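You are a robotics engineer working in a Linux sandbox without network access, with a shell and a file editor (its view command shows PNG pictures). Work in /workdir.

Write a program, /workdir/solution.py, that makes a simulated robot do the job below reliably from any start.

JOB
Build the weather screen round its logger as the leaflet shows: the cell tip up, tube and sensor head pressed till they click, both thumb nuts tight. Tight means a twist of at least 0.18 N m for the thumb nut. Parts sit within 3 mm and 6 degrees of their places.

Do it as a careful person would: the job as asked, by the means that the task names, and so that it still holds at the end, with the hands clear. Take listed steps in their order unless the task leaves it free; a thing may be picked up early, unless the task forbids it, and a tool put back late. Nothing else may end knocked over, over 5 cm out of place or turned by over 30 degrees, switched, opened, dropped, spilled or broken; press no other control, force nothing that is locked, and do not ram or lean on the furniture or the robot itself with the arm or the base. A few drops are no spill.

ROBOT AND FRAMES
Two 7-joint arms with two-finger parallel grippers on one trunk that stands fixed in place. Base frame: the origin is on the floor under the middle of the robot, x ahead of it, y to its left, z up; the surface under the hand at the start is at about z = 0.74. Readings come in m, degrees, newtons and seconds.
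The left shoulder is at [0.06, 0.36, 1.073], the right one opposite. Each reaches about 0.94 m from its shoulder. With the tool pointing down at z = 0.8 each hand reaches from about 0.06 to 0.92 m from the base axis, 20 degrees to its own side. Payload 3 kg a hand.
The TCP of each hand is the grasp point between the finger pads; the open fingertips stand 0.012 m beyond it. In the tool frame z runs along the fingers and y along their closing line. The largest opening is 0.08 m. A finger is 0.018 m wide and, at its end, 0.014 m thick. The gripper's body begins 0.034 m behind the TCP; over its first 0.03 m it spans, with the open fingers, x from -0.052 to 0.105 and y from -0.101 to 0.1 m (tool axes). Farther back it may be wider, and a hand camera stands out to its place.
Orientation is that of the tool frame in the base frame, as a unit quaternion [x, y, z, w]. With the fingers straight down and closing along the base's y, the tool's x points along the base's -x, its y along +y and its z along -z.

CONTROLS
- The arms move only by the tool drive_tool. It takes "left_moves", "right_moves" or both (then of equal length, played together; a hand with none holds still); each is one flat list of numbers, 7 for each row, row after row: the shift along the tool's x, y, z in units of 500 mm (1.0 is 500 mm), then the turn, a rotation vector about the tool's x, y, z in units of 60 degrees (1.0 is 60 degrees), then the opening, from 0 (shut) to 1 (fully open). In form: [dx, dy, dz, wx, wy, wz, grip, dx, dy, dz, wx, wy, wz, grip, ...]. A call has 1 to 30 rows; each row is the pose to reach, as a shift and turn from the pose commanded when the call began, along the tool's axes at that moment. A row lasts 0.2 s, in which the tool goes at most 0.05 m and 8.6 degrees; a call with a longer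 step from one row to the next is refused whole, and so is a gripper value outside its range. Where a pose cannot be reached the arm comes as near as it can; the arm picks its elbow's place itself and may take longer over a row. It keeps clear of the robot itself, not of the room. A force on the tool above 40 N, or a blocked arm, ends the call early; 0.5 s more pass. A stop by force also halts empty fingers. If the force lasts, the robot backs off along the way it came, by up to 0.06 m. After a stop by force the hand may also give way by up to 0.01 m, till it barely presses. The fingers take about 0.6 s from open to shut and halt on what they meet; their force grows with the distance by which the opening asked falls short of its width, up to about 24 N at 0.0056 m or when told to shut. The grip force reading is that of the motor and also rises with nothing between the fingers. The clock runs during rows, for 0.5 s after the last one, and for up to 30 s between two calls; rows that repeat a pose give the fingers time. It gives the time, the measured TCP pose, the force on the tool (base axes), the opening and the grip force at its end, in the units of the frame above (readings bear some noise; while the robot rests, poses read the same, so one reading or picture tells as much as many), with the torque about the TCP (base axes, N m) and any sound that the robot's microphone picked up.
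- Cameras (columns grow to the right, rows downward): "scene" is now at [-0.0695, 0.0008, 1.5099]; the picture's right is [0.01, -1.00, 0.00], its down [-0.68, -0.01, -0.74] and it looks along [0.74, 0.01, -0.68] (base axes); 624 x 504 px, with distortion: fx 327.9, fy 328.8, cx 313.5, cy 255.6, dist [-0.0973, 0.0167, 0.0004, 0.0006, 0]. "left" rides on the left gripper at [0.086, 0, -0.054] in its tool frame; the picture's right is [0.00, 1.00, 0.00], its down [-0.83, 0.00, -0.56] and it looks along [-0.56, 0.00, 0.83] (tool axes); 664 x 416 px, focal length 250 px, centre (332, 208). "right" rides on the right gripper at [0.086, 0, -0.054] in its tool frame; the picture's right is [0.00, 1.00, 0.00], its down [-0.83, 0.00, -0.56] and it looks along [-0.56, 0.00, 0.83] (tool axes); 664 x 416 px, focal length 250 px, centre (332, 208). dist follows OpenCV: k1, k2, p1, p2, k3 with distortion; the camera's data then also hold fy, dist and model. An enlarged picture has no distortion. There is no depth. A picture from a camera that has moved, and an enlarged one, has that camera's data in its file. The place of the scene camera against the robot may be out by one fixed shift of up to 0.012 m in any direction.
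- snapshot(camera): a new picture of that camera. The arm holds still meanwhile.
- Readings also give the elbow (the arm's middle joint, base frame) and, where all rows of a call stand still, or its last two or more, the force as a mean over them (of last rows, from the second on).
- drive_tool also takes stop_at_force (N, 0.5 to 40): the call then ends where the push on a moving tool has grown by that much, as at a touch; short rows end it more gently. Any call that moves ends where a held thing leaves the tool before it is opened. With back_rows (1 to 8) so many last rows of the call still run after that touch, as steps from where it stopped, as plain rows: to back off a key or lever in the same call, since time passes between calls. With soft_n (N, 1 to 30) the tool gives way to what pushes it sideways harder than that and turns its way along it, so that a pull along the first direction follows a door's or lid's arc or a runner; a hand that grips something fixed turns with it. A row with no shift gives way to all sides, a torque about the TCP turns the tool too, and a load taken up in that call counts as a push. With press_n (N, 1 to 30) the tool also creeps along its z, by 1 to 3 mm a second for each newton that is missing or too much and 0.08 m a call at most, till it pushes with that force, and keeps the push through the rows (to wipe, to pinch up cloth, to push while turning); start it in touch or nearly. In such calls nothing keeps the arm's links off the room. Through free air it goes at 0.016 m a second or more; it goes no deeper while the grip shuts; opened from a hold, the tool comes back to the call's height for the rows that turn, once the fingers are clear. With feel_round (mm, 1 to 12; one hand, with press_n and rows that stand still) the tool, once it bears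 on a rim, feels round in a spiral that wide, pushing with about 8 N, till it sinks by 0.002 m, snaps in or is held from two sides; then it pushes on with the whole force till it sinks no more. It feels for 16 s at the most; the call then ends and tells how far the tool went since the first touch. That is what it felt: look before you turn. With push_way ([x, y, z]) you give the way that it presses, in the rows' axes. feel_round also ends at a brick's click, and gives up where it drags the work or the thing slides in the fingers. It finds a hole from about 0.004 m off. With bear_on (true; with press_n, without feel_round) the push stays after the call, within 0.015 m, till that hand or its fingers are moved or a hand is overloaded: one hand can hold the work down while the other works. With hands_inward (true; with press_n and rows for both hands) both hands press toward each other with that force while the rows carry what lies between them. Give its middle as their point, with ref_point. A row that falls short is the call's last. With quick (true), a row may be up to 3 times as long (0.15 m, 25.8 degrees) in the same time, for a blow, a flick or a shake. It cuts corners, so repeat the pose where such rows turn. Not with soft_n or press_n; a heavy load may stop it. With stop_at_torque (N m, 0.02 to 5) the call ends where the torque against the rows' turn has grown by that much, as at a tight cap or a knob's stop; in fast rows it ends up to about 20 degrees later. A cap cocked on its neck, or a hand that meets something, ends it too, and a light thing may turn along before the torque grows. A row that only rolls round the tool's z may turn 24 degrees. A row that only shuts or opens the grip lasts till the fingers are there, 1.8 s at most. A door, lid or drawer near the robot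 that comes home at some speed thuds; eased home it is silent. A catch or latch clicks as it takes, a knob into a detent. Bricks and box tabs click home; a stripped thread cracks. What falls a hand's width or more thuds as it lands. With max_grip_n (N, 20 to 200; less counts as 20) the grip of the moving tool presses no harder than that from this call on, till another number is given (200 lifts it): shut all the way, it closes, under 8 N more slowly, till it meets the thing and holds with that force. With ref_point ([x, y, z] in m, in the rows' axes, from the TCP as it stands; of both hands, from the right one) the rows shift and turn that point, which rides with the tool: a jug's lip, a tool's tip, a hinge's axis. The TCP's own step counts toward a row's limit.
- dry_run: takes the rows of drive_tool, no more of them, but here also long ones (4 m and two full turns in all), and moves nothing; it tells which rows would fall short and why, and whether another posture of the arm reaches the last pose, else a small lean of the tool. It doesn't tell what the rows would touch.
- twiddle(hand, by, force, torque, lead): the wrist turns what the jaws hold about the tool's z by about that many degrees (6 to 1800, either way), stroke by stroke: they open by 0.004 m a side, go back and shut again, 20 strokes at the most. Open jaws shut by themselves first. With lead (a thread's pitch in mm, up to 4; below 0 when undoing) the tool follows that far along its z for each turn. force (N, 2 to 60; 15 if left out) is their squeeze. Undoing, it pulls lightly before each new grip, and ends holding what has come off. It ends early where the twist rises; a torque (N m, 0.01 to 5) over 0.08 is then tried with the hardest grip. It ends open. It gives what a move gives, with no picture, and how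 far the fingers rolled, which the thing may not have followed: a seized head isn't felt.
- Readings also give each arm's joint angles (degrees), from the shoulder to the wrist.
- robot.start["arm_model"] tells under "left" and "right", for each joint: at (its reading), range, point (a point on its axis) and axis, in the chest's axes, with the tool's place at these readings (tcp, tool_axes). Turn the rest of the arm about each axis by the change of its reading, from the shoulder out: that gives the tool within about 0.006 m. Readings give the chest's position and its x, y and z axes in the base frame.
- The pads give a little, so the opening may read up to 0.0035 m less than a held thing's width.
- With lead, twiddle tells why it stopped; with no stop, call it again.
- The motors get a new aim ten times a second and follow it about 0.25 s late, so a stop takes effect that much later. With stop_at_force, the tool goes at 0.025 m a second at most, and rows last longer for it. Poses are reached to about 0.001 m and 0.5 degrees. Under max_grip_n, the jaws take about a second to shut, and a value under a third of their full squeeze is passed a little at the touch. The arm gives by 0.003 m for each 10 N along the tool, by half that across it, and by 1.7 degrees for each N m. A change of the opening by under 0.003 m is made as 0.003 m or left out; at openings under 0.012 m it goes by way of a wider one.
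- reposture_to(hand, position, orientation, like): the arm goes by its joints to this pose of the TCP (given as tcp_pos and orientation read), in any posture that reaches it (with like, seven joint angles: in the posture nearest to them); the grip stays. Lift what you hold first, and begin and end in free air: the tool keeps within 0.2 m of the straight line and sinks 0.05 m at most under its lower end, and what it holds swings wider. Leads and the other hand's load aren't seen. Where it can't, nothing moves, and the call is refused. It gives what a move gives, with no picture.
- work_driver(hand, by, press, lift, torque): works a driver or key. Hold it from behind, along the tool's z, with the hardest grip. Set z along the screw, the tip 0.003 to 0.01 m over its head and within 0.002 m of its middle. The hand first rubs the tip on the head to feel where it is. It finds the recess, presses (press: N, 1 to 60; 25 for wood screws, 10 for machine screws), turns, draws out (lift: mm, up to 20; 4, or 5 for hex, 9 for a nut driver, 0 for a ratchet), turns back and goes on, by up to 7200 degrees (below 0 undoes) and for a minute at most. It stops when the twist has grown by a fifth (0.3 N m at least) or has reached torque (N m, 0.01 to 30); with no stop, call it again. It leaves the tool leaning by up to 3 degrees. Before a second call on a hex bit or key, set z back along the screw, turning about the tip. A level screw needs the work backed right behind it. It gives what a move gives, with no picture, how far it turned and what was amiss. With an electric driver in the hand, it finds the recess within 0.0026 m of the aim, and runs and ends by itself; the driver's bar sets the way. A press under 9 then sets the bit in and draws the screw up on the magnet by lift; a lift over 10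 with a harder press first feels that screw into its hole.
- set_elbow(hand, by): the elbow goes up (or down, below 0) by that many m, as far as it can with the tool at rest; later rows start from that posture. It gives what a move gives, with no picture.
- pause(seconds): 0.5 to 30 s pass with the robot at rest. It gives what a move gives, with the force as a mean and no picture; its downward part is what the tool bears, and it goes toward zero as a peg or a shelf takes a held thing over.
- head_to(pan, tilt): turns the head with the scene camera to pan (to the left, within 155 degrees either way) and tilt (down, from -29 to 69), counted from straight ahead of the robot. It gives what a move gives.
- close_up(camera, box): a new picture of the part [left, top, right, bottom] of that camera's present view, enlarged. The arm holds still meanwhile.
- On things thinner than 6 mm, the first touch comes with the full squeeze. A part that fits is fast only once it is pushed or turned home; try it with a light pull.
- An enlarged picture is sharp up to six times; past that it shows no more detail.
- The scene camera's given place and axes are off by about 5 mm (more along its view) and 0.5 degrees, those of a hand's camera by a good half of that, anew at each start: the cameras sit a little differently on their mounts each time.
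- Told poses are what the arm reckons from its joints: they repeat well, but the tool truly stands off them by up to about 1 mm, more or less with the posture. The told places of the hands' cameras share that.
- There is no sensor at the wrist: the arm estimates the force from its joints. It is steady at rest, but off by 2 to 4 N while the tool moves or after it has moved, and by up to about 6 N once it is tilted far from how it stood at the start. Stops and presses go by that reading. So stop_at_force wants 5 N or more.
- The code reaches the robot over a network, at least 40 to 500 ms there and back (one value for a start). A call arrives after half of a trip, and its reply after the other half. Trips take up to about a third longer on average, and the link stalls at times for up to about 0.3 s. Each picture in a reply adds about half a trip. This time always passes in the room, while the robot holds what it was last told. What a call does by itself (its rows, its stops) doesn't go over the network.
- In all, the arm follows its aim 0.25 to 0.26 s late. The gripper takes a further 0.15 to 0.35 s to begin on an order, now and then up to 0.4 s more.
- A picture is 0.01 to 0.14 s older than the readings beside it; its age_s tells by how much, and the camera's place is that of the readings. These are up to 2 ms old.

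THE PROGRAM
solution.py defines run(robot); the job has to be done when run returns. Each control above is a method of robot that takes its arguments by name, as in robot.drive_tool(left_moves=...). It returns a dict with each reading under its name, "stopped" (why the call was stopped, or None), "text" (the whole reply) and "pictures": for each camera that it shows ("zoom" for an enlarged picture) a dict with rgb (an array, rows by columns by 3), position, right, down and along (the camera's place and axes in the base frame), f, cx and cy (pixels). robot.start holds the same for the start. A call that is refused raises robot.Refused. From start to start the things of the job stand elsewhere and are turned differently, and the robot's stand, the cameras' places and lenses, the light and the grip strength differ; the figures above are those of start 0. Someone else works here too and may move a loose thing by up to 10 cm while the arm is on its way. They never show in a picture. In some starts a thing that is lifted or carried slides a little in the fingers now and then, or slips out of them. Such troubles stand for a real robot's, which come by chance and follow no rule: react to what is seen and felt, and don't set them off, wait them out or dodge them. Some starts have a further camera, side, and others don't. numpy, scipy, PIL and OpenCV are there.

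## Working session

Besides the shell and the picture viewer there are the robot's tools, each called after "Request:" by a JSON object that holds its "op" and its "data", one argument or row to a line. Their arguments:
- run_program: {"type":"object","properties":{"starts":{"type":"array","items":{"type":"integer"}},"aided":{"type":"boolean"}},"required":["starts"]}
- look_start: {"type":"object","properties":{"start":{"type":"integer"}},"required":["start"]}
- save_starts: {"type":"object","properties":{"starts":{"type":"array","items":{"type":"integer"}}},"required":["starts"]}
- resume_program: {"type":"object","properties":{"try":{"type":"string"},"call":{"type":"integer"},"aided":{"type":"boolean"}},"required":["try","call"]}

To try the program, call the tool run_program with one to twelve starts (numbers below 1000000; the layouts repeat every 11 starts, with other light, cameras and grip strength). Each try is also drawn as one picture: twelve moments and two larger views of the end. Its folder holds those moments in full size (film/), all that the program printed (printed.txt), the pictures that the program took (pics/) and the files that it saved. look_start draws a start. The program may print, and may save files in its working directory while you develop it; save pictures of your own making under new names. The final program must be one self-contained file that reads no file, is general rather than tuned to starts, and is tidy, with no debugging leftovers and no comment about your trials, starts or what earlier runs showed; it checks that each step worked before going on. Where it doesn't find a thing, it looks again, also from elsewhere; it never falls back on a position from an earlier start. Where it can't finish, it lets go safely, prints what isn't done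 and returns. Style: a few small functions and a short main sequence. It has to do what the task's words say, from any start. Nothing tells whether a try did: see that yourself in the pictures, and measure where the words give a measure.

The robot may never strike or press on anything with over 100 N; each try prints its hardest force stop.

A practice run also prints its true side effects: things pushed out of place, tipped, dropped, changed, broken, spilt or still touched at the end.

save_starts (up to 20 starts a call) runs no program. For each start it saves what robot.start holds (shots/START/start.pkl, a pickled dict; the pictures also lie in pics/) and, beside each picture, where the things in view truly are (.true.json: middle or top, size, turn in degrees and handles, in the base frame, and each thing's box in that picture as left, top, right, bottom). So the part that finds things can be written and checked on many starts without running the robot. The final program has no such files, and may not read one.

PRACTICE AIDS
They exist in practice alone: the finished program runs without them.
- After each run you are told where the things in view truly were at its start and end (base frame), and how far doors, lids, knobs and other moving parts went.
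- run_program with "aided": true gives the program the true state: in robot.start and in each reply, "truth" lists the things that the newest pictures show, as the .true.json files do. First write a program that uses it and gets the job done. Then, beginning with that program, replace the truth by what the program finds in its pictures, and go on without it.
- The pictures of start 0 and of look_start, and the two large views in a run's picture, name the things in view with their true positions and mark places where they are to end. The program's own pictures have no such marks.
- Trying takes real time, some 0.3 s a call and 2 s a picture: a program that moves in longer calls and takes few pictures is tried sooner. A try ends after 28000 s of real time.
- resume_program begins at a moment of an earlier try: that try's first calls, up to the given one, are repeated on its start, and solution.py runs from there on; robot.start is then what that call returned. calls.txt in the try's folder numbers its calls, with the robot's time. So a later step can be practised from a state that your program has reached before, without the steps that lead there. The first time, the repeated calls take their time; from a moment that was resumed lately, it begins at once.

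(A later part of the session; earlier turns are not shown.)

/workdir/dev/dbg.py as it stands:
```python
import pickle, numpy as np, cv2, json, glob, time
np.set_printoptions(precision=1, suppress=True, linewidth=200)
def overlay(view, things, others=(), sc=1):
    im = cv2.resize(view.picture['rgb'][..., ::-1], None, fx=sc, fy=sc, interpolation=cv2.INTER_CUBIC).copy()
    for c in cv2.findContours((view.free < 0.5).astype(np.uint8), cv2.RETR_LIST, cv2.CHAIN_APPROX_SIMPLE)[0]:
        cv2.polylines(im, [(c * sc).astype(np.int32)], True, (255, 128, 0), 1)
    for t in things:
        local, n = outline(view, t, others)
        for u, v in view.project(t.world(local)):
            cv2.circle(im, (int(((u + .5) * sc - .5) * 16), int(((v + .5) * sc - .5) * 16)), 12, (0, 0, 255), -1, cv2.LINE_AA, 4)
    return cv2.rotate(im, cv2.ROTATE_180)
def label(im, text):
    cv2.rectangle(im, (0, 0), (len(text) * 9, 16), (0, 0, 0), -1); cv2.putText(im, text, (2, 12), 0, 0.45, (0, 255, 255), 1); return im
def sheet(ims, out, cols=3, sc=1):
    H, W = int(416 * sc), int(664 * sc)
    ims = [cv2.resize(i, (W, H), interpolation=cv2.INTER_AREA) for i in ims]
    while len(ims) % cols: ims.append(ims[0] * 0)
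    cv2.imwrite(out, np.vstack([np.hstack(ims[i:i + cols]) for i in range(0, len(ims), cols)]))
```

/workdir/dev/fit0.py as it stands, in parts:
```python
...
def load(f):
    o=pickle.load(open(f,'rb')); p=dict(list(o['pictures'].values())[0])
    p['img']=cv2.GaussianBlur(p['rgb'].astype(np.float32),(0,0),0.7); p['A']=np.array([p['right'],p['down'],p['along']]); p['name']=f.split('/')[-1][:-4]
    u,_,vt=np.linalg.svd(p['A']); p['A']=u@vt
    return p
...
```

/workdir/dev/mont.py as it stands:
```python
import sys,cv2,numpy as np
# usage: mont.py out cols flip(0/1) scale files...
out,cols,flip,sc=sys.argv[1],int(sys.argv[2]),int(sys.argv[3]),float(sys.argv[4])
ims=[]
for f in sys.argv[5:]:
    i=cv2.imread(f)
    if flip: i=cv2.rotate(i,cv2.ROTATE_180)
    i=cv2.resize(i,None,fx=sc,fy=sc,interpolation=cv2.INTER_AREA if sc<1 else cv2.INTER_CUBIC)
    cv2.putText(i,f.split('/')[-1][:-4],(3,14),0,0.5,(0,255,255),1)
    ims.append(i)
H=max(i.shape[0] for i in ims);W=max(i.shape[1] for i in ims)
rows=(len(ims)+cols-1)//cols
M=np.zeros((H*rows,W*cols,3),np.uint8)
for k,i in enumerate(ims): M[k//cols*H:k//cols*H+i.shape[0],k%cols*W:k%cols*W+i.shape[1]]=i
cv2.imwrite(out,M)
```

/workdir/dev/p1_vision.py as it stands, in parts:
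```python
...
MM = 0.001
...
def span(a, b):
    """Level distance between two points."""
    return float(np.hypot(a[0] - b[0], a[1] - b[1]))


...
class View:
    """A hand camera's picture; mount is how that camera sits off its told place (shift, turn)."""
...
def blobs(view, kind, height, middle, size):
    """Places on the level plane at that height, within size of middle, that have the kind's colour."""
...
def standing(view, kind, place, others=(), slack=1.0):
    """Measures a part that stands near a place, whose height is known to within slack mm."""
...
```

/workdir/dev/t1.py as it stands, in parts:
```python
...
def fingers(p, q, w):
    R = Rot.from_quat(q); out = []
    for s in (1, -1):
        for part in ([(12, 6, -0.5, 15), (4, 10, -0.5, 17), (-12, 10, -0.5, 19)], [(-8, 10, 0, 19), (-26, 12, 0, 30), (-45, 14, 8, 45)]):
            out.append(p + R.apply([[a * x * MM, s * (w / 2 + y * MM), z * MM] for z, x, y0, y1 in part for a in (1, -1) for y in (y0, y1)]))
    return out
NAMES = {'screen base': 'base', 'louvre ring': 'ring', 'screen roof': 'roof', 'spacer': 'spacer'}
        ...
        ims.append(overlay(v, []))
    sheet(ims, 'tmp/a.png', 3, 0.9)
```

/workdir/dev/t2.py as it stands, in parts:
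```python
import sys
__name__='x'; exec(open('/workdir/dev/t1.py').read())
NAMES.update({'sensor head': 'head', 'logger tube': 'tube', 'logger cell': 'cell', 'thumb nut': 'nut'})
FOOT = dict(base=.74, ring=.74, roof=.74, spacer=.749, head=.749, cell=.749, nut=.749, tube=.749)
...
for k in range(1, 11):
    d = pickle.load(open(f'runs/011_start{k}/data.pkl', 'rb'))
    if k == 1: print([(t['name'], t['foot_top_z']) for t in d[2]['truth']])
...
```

```bash
cd /workdir && cat > dev/t3.py <<'EOF'
import sys
__name__='x'; exec(open('/workdir/dev/t1.py').read())
NAMES.update({'sensor head': 'head', 'logger tube': 'tube', 'logger cell': 'cell', 'thumb nut': 'nut'})
FOOT = dict(base=.74, ring=.74, roof=.74, spacer=.749, head=.749, cell=.749, nut=.749, tube=.749)
H = dict(base=31, ring=12, roof=12, spacer=10, head=15, cell=15, nut=32, tube=60)
ims=[]
for k in range(1, 11, 2):
    d = pickle.load(open(f'runs/011_start{k}/data.pkl', 'rb'))
    truth = [t for e in d for t in e['truth']]
    for e, kinds in ((d[0], ['ring', 'base']), (d[1], ['base', 'roof', 'spacer']), (d[2], ['head', 'cell', 'nut', 'tube'])):
        v = View(e['pic'], np.zeros(6), fingers(e['p'], e['q'], e['w']))
        got=[]
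        for kind in kinds:
            tr = [t for t in truth if NAMES.get(t['name']) == kind]
            t0 = time.time()
            c = blobs(v, kind, FOOT[kind] + H[kind] * MM, np.array([0.76, 0.25 if e['side'] == 'left' else -0.25, 0]), np.array([0.24, 0.33]))
            T=[];F=[]
            for p in c[:14]:
                th, q = standing(v, kind, np.r_[p[:2], FOOT[kind]])
                t = min(tr, key=lambda t: span(t['centre'], th.pos)) if tr else None
                if t and span(t['centre'], th.pos) < 0.012:
                    T.append(f"{q:.2f}({span(t['centre'], th.pos)*1000:.0f}" + (f",{(th.yaw-t['yaw']+90)%180-90:.0f})" if kind in('base','ring','roof') else ")")); got.append(th)
                else: F.append(round(q,2))
            print(k, e['side'][0], kind, f'{time.time()-t0:.1f}s', ' '.join(T), '| false', sorted(F)[::-1][:4])
        ims.append(overlay(v, got, sc=2))
sheet(ims[:6], 'tmp/a.png', 2, 1.4)
EOF
python dev/t3.py
```

```text
1 l ring 1.1s 0.69(5,-0) 0.82(4,0) 0.72(4,-1) 0.66(4,-1) | false [0.34, 0.23, 0.13, 0.12]
1 l base 0.6s 0.80(5,-0) | false [0.3, 0.27, 0.23, 0.21]
1 r base 0.6s 0.85(3,-0) | false [0.28, 0.26, 0.26, 0.18]
1 r roof 0.5s 0.68(4,-1) | false [0.27, 0.24, 0.22, 0.21]
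1 r spacer 0.5s 0.80(4) 0.82(3) 0.67(5) 0.92(3) 0.81(4) 0.82(4) 0.62(4) 0.64(7) 0.78(6) 0.73(5) | false [0.76, 0.47, 0.4, 0.39]
1 r head 0.5s 0.93(5) | false [0.61, 0.59, 0.44, 0.39]
1 r cell 0.1s 0.84(4) | false []
1 r nut 0.4s 0.97(4) 0.97(5) | false [0.66, 0.31, 0.27, 0.26]
1 r tube 0.3s 0.58(6) | false [0.44, 0.41, 0.25, 0.23]
3 l ring 1.2s 0.72(4,0) 0.68(5,-0) 0.66(5,-0) 0.61(3,-0) | false [0.31, 0.18, 0.17, 0.15]
3 l base 0.6s 0.72(4,-1) | false [0.28, 0.25, 0.21, 0.18]
3 r base 0.6s 0.75(4,-0) | false [0.27, 0.27, 0.22, 0.22]
3 r roof 0.5s 0.73(6,-0) | false [0.33, 0.25, 0.2, 0.14]
3 r spacer 0.6s 0.76(4) 0.68(3) 0.43(4) 0.54(3) 0.77(3) 0.73(4) 0.80(4) 0.69(4) 0.78(4) 0.62(4) | false [0.81, 0.66, 0.52, 0.45]
3 r head 0.5s 0.92(2) | false [0.69, 0.58, 0.54, 0.45]
3 r cell 0.1s 0.85(4) 0.85(4) | false []
3 r nut 0.4s 0.97(5) 0.86(7) | false [0.55, 0.35, 0.25, 0.25]
3 r tube 0.4s 0.36(4) | false [0.43, 0.34, 0.22, 0.21]
5 l ring 0.8s 0.82(1,0) 0.67(2,-0) 0.78(2,0) 0.72(2,0) | false [0.38, 0.18, 0.13]
5 l base 0.6s 0.82(4,-1) | false [0.34, 0.27, 0.25, 0.21]
5 r base 0.7s 0.77(2,-0) | false [0.27, 0.25, 0.23, 0.21]
5 r roof 0.5s 0.67(3,0) | false [0.28, 0.18, 0.16, 0.16]
5 r spacer 0.6s 0.46(2) 0.66(3) 0.65(3) 0.60(3) 0.62(3) 0.46(2) 0.49(4) 0.64(3) 0.82(3) 0.44(6) | false [0.53, 0.53, 0.47, 0.43]
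5 r head 0.5s  | false [1.0, 0.68, 0.65, 0.63]
5 r cell 0.1s  | false [0.76]
5 r nut 0.4s  | false [0.83, 0.8, 0.56, 0.31]
5 r tube 0.4s  | false [0.52, 0.37, 0.36, 0.27]
7 l ring 0.9s 0.43(5,0) 0.58(5,-0) 0.63(7,-0) 0.51(3,-0) | false [0.37, 0.25, 0.19]
7 l base 0.8s 0.54(4,0) | false [0.31, 0.26, 0.25, 0.25]
7 r base 0.6s 0.85(3,1) | false [0.31, 0.27, 0.27, 0.17]
7 r roof 0.5s 0.73(4,-0) | false [0.39, 0.25, 0.23, 0.16]
7 r spacer 0.6s 0.88(3) 0.76(2) 0.89(3) 0.89(1) 0.80(2) 0.82(3) 0.88(1) 0.92(2) 0.85(1) 0.78(2) | false [0.73, 0.57, 0.46, 0.43]
7 r head 0.5s 1.00(2) | false [0.63, 0.61, 0.55, 0.54]
7 r cell 0.1s 0.97(3) | false []
7 r nut 0.3s 1.00(3) 0.89(4) | false [0.66, 0.26, 0.26, 0.25]
7 r tube 0.3s 0.40(4) | false [0.56, 0.28, 0.25, 0.21]
9 l ring 1.0s 0.74(3,0) 0.83(3,0) 0.73(3,-0) 0.69(4,-0) | false [0.32, 0.2, 0.13, 0.12]
9 l base 0.6s 0.76(4,0) | false [0.3, 0.27, 0.24, 0.24]
9 r base 0.7s 0.81(1,0) | false [0.31, 0.28, 0.19, 0.19]
9 r roof 0.6s 0.86(3,-1) | false [0.34, 0.24, 0.2, 0.18]
9 r spacer 0.6s 0.68(3) 0.84(4) 0.80(2) 0.72(3) 0.73(4) 0.72(3) 0.72(3) 0.73(1) 0.69(2) 0.83(3) | false [0.87, 0.59, 0.53, 0.41]
9 r head 0.5s  | false [0.79, 0.6, 0.51, 0.47]
9 r cell 0.1s  | false [0.75]
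9 r nut 0.3s  | false [1.0, 0.92, 0.25, 0.23]
9 r tube 0.4s  | false [0.6, 0.44, 0.23, 0.22]
```

View /workdir/tmp/a.png

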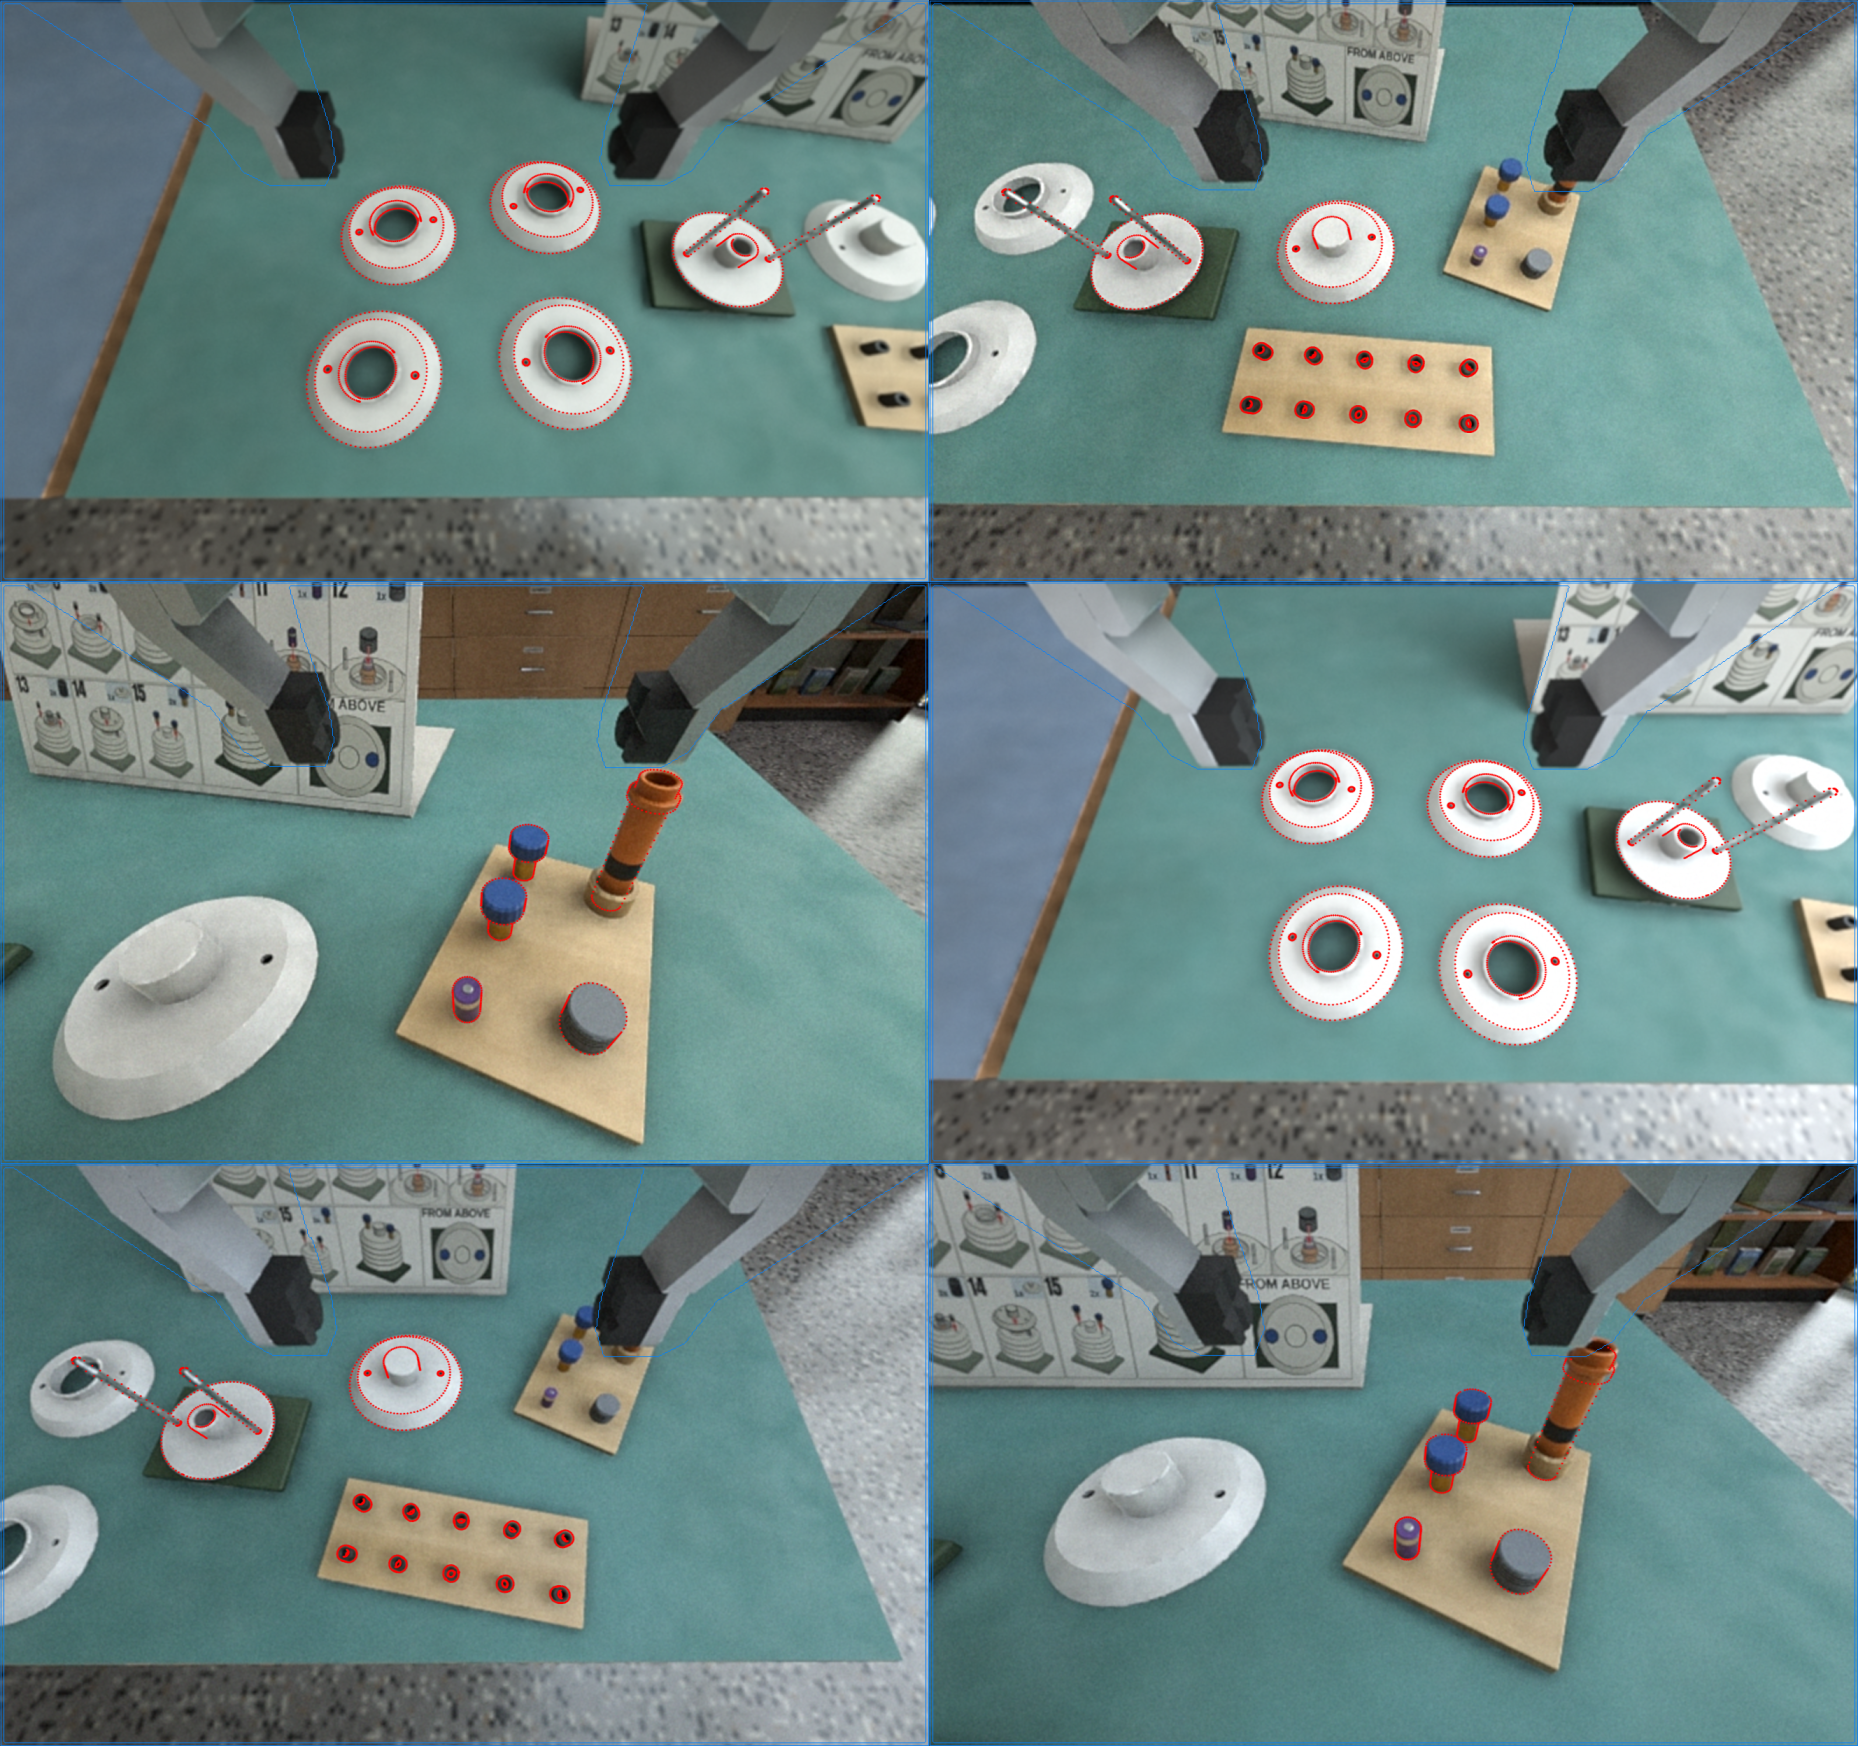

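```bash
cd /workdir && sed -n 1,40p dev/e3.py; python -c "
import pickle,numpy as np
from scipy.spatial.transform import Rotation as Rot
np.set_printoptions(precision=4,suppress=True)
for k in range(11):
    s=pickle.load(open(f'shots/{k}/start.pkl','rb'))
    out=[]
    for side in ('left','right'):
        p=s['pictures'][side]; R=Rot.from_quat(s[side+'_orientation'])
        out+=[R.inv().apply(p['position']-s[side+'_tcp_pos']),R.inv().apply(p['along']),p['f'],p['rgb'].shape[:2],'dist' in p, s[side+'_tcp_pos']]
    print(k,*out)
print([k for k in s.keys()])
print(s['arm_model']['right'])
"; cat runs/010_start0/printed.txt | cut -c1-420 | tail -14
```

```text
def run(robot):
    L, R = Arm(robot, 'left'), Arm(robot, 'right')
    L.go([0.45, 0.4, 1.05], down())
    B = np.array([0.764, -0.023, 0.81])
    for A, sg in ((R, 1), (L, -1)):
        for k, (d, yaw, pitch) in enumerate([(0.24, 25, 0), (0.22, 75, 5), (0.22, 70, 35), (0.22, 25, 35), (0.22, -25, 35), (0.24, -25, 10), (0.32, 25, 10), (0.2, 25, 20)]):
            A.view(B, d, sg * yaw, pitch)
            save(f'b_{A.side}{k}', {**A.snap(), 'p': A.p, 'q': A.R.as_quat(), 'j': A.last[A.side + '_joint angles']})
            save(f'bz_{A.side}{k}', A.zoom(B, 2))
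        p = A.p.copy()
        for dd in ([0.001, 0, 0], [0, 0.001, 0], [0, 0, 0.001], [0.0005, -0.0005, 0], [-0.003, 0, 0], [0,0,0], [0, 0, 0.01], [0,0,0]):
            A.go(A.p + dd)
        A.go([0.5, -sg * 0.4, 1.05], down())
    # look at the right gripper with the left camera
    G = np.array([0.6, -0.05, 0.95])
    R.go(G, down(0, 0))
    L.view(G, 0.22, -90, 45)
    save('f0', L.snap()); save('f0z', L.zoom(G + [0, 0, 0.01], 3))
    R.go(G, down(90, 0), g=0.16)
    save('f1', L.snap()); save('f1z', L.zoom(G + [0, 0, 0.01], 3))
    save('own_closed', R.snap()); save('own_closedz', R.zoom(G, 4))
    R.go(G, down(90, 0), g=0.7)
    save('f2z', L.zoom(G + [0, 0, 0.01], 3))
    R.go(G, down(45, 0), g=0.7)
    save('f3z', L.zoom(G + [0, 0, 0.0], 5))
0 [ 0.086  -0.0002 -0.0535] [-0.563   0.0004  0.8264] 249.9 (416, 664) False [0.6196, 0.1335, 1.0464] [ 0.0858 -0.0001 -0.0542] [-0.5624  0.0009  0.8269] 249.9 (416, 664) False [0.5584, -0.331, 1.0893]
1 [ 0.0862 -0.0005 -0.0536] [-0.5621 -0.0006  0.8271] 249.9 (416, 664) False [0.5822, 0.1259, 0.9949] [ 0.0858 -0.0003 -0.054 ] [-0.562  -0.0003  0.8271] 249.9 (416, 664) False [0.5004, -0.2616, 1.053]
2 [ 0.0859 -0.0002 -0.0534] [-0.5635 -0.0009  0.8262] 249.9 (416, 664) False [0.6228, 0.2001, 1.0002] [ 0.0858 -0.0002 -0.0541] [-0.5626 -0.0007  0.8268] 249.9 (416, 664) False [0.4648, -0.3214, 1.0776]
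3 [ 0.086  -0.0005 -0.0532] [-0.5645 -0.0004  0.8254] 249.9 (416, 664) False [0.5002, 0.151, 1.0291] [ 0.0857 -0.0002 -0.054 ] [-0.5639 -0.0006  0.8258] 249.9 (416, 664) False [0.4892, -0.3481, 1.0646]
4 [ 0.086  -0.0004 -0.0534] [-0.5627  0.0004  0.8267] 249.9 (416, 664) False [0.6219, 0.1855, 1.0896] [ 0.0859 -0.0003 -0.0544] [-0.5622  0.0004  0.8269] 249.9 (416, 664) False [0.5626, -0.3682, 1.0669]
5 [ 0.0857 -0.0003 -0.0536] [-0.5621 -0.0011  0.8271] 249.9 (416, 664) False [0.5418, 0.1298, 1.0908] [ 0.0858 -0.     -0.0542] [-0.5622 -0.0018  0.8269] 249.9 (416, 664) False [0.5047, -0.3119, 0.9999]
6 [ 0.0858 -0.0006 -0.0538] [-0.5624  0.0024  0.8267] 249.9 (416, 664) False [0.6824, 0.1049, 1.0857] [ 0.0857  0.0001 -0.0544] [-0.5626  0.0007  0.8267] 249.9 (416, 664) False [0.4626, -0.2964, 1.0327]
7 [ 0.0856 -0.0004 -0.0532] [-0.5632 -0.0001  0.8264] 249.9 (416, 664) False [0.6072, 0.2086, 1.0559] [ 0.0857 -0.0004 -0.0544] [-0.5632 -0.001   0.8263] 249.9 (416, 664) False [0.3179, -0.6916, 0.9859]
8 [ 0.0858 -0.0007 -0.0535] [-0.5618  0.0005  0.8274] 249.9 (416, 664) False [0.4818, 0.0584, 1.035] [ 0.0857 -0.0003 -0.0542] [-0.563   0.0005  0.8265] 249.9 (416, 664) False [0.4862, -0.2607, 0.9853]
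9 [ 0.0859 -0.0004 -0.0534] [-0.563  -0.0004  0.8265] 249.9 (416, 664) False [0.4066, 0.057, 1.0477] [ 0.0857 -0.0002 -0.0544] [-0.5643  0.0008  0.8257] 249.9 (416, 664) False [0.5328, -0.4238, 1.026]
10 [ 0.0859 -0.0004 -0.0536] [-0.5625 -0.0019  0.8268] 249.9 (416, 664) False [0.5745, 0.1237, 0.9919] [ 0.0856 -0.0005 -0.0544] [-0.5616 -0.0015  0.8274] 249.9 (416, 664) False [0.5559, -0.3113, 1.07]
['stopped', 'text', 't', 'left_tcp_pos', 'left_orientation', 'left_ft_force', 'left_ft_torque', 'left_grip_width', 'left_grasp_force', 'left_joint angles', 'left_elbow', 'right_tcp_pos', 'right_orientation', 'right_ft_force', 'right_ft_torque', 'right_grip_width', 'right_grasp_force', 'right_joint angles', 'right_elbow', 'chest position', 'chest axes', 'head pan, tilt', 'pictures', 'arm_model']
{'at': [2.1, -8.22, 3.38, 128.16, 0.56, 60.08, 5.18], 'range': [[-164.0, 164.0], [-99.0, 99.0], [-164.0, 164.0], [6.0, 174.0], [-164.0, 164.0], [-33.0, 179.0], [-209.0, 119.0]], 'point': [[0.06, -0.36, 0.0], [0.06, -0.36, 0.0], [0.0149, -0.3617, 0.3128], [0.0961, -0.3538, 0.3245], [0.4684, -0.3194, 0.2043], [0.4684, -0.3194, 0.2043], [0.556, -0.3114, 0.0972]], 'axis': [[0.0, 0.0, 1.0], [-0.0366, 0.9993, 0.0], [-0.1429, -0.0052, 0.9897], [-0.0948, 0.9955, -0.0084], [0.8629, 0.078, -0.4993], [-0.09, 0.9959, 0.0], [-0.0006, 0.0, -1.0]], 'slides': [False, False, False, False, False, False, False], 'tcp': [0.556, -0.3114, -0.0028], 'tool_axes': [[-1.0, 0.0002, 0.0006], [0.0002, 1.0, 0.0], [-0.0006, 0.0, -1.0]]}
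right t 337.8 cmd [ 0.8226 -0.3546  0.816 ] err [-0.2 -0.2 -0. ] [0.   0.34 0.11] F [-0.1 -2.1 -0.8] w 0.0241 None []
right t 339.1 cmd [ 0.8226 -0.3546  0.946 ] err [ 0.4  0.  -0. ] [0.   0.23 0.11] F [ 1.7 -0.8 -2.2] w 0.0241 None []
right t 341.3 cmd [ 0.7758 -0.0633  0.94  ] err [-0.8  0.9 -2. ] [-0.22 -0.05  0.07] F [ 0.  -1.3 -2. ] w 0.0241 None []
right t 342.2 cmd [ 0.7758 -0.0633  0.917 ] err [ 0.4 -0.4  1.7] [-0.06 -0.25 -0.04] F [ 0.3 -1.5  0.3] w 0.0241 None []
right t 344.0 cmd [ 0.7758 -0.0633  0.895 ] err [-0.6 -0.2 11.6] [-0.06 -0.25 -0.04] F [-2.8 -1.4 -0.6] w 0.0241 stopped in row 1 (right hand): the force on the tool changed by as much as was asked; the commanded pose now lies on the row's line, as far along as the tool got ["stopped in row 1 (right hand): the force on the tool changed by as much as was asked; the commanded pose now lies on the row's line, as far alo
twiddle {'by': 360, 'lead': 1.5, 'torque': 0.25, 'force': 15} t 372.7 [ 0.7749 -0.0639  0.9054] [-0.231  -0.693  24.4854] F [ 0.2 -1.8  0.1] T [ 0.17  0.31 -0.07] w 0.0384 None ['fingers rolled: 360.0', 'strokes: 4']
twiddle {'by': 360, 'lead': 1.5, 'torque': 0.25, 'force': 15} t 401.7 [ 0.7751 -0.0635  0.9046] [-0.9233 -0.9233 24.2365] F [ 0.7 -0.1 -3.4] T [ 0.1   0.4  -0.01] w 0.0384 None ['fingers rolled: 360.0', 'strokes: 4']
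twiddle {'by': 360, 'lead': 1.5, 'torque': 0.25, 'force': 15} t 430.6 [ 0.7743 -0.064   0.9036] [-1.3848 -1.2694 23.427 ] F [ 0.6 -0.1 -1. ] T [0.23 0.26 0.01] w 0.0384 None ['fingers rolled: 360.0', 'strokes: 4']
twiddle {'by': 360, 'lead': 1.5, 'torque': 0.25, 'force': 15} t 460.0 [ 0.7755 -0.0635  0.9027] [-2.306  -1.8448 22.3677] F [ 0.  -3.3 -0.7] T [ 0.41  0.19 -0.15] w 0.0384 None ['fingers rolled: 360.0', 'strokes: 4']
twiddle {'by': 360, 'lead': 1.5, 'torque': 0.25, 'force': 15} t 490.0 [ 0.7746 -0.0637  0.9009] [-2.4222 -1.7301 22.0303] F [ 0.1 -2.  -1.9] T [ 0.29  0.21 -0.01] w 0.0381 None ['fingers rolled: 360.0', 'strokes: 4']
twiddle {'by': 360, 'lead': 1.5, 'torque': 0.25, 'force': 15} t 520.2 [ 0.7753 -0.0639  0.9006] [-2.0749 -1.8444 21.6716] F [ 0.4  0.7 -2.7] T [-0.04  0.32 -0.08] w 0.0381 None ['fingers rolled: 360.0', 'strokes: 4']
twiddle {'by': 360, 'lead': 1.5, 'torque': 0.25, 'force': 15} t 533.2 [ 0.7751 -0.0637  0.9004] [-1.7186 -1.9477  0.6874] F [ 0.  -1.6 -1.1] T [ 0.15  0.15 -0.05] w 0.0381 the twist at the wrist rose to the torque asked for ['fingers rolled: 11.0', 'strokes: 2', 'stopped: the twist at the wrist rose to the torque asked for']
twiddle {'by': 360, 'lead': 1.5, 'torque': 0.25, 'force': 15} t 545.6 [ 0.7751 -0.0637  0.9004] [-1.3749 -1.9478 -0.5729] F [-0.5 -0.9 -1.5] T [ 0.15  0.08 -0.03] w 0.0381 the twist at the wrist rose to the torque asked for ['fingers rolled: 1.0', 'strokes: 2', 'stopped: the twist at the wrist rose to the torque asked for']
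right t 547.0 cmd [ 0.7751 -0.0637  0.9504] err [-0.6 -0.2 -0.1] [0. 0. 0.] F [ 1.4 -1.8 -2.1] w 0.0381 None []
```

```bash
cd /workdir && python dev/mont.py tmp/a.png 3 1 0.8 runs/010_start0/nut2L.png runs/010_start0/nut3L7.png runs/006_start0/s1L.png runs/003_start0/side_tube.png runs/003_start0/top_tube.png runs/003_start0/side_head.png runs/003_start0/side_cell.png runs/003_start0/side_nut.png runs/003_start0/ringS1.png
```

```text
[ WARN:0@0.029] global loadsave.cpp:275 findDecoder imread_('runs/003_start0/side_tube.png'): can't open/read file: check file path/integrity
Traceback (most recent call last):
  File "/workdir/dev/mont.py", line 8, in <module>
    i=cv2.resize(i,None,fx=sc,fy=sc,interpolation=cv2.INTER_AREA if sc<1 else cv2.INTER_CUBIC)
cv2.error: OpenCV(4.12.0) /io/opencv/modules/imgproc/src/resize.cpp:4208: error: (-215:Assertion failed) !ssize.empty() in function 'resize'
```

View /workdir/tmp/a.png

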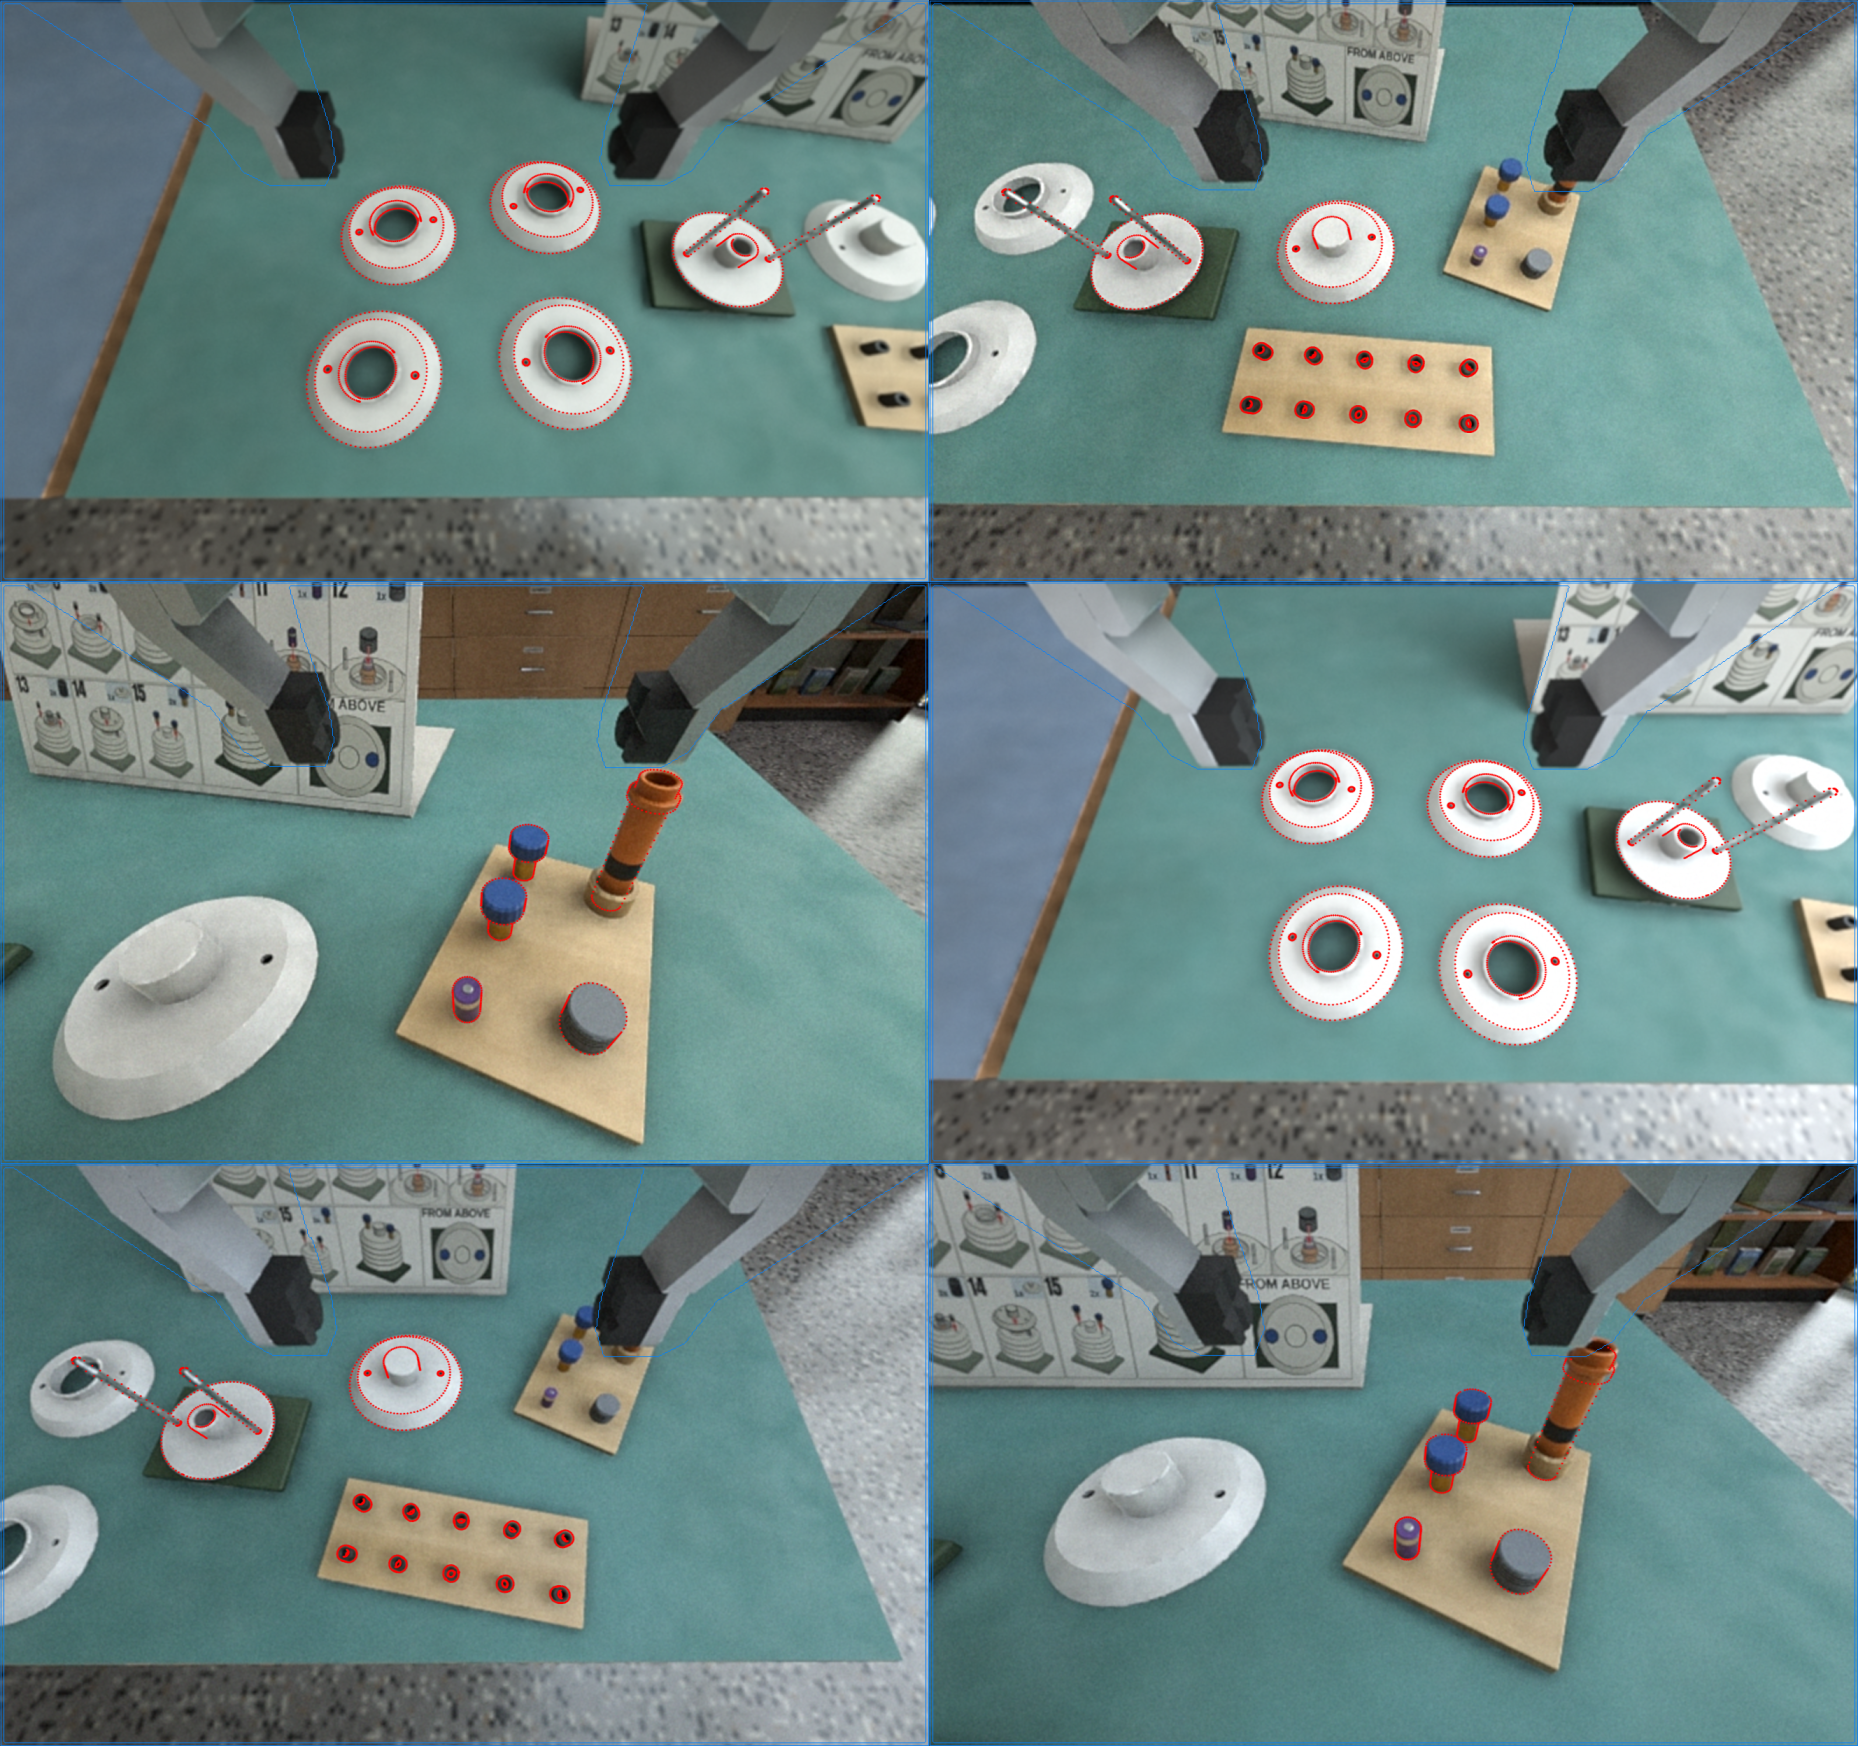

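```bash
cd /workdir && python -c "
import pickle,numpy as np,json,glob
for k in range(11):
    T=[]
    for f in glob.glob(f'shots/{k}/pics/*.true.json'): T+=json.load(open(f))['things']
    b=[t for t in T if t['name']=='screen base'][0]
    c=np.array(b['centre'][:2]); u=np.array([np.cos(np.radians(b['yaw'])),np.sin(np.radians(b['yaw']))])*.043
    print(k,c,b['yaw'],'right rod/right hand %.3f'%np.hypot(*(c+u-[.06,-.36])),'left rod/left hand %.3f'%np.hypot(*(c-u-[.06,.36])),'left rod/right hand %.3f'%np.hypot(*(c-u-[.06,-.36])))
"; python -c "
import pickle,cv2,numpy as np
ims=[]
for f in '010_start0/nut2L 010_start0/nut3L7 006_start0/s1L 003_start0/side_tube 003_start0/top_tube 003_start0/side_head 003_start0/side_cell 003_start0/side_nut 005_start0/f1z'.split():
    o=pickle.load(open('/workdir/runs/'+f+'.pkl','rb')); p=list(o['pictures'].values())[0] if 'pictures' in o else o
    ims.append(cv2.resize(cv2.rotate(p['rgb'][...,::-1],cv2.ROTATE_180),None,fx=.75,fy=.75,interpolation=cv2.INTER_AREA))
cv2.imwrite('/workdir/tmp/b.png',np.vstack([np.hstack(ims[i:i+3]) for i in (0,3,6)]))
"
```

```text
0 [ 0.764 -0.023] -74.0 right rod/right hand 0.775 left rod/left hand 0.772 left rod/right hand 0.789
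1 [ 0.779 -0.007] -94.0 right rod/right hand 0.780 left rod/left hand 0.791 left rod/right hand 0.823
2 [ 0.745 -0.024] -98.0 right rod/right hand 0.740 left rod/left hand 0.771 left rod/right hand 0.788
3 [ 0.77  -0.018] -96.0 right rod/right hand 0.766 left rod/left hand 0.789 left rod/right hand 0.812
4 [ 0.744 -0.013] -79.0 right rod/right hand 0.756 left rod/left hand 0.752 left rod/right hand 0.780
5 [ 0.746 -0.008] -89.0 right rod/right hand 0.753 left rod/left hand 0.758 left rod/right hand 0.791
6 [ 0.788 -0.02 ] -79.0 right rod/right hand 0.794 left rod/left hand 0.795 left rod/right hand 0.815
7 [ 0.746 -0.01 ] -84.0 right rod/right hand 0.756 left rod/left hand 0.756 left rod/right hand 0.787
8 [ 0.743 -0.029] -89.0 right rod/right hand 0.742 left rod/left hand 0.765 left rod/right hand 0.778
9 [ 0.754 -0.026] -102.0 right rod/right hand 0.745 left rod/left hand 0.783 left rod/right hand 0.797
10 [ 0.742 -0.019] -92.0 right rod/right hand 0.743 left rod/left hand 0.762 left rod/right hand 0.784
```

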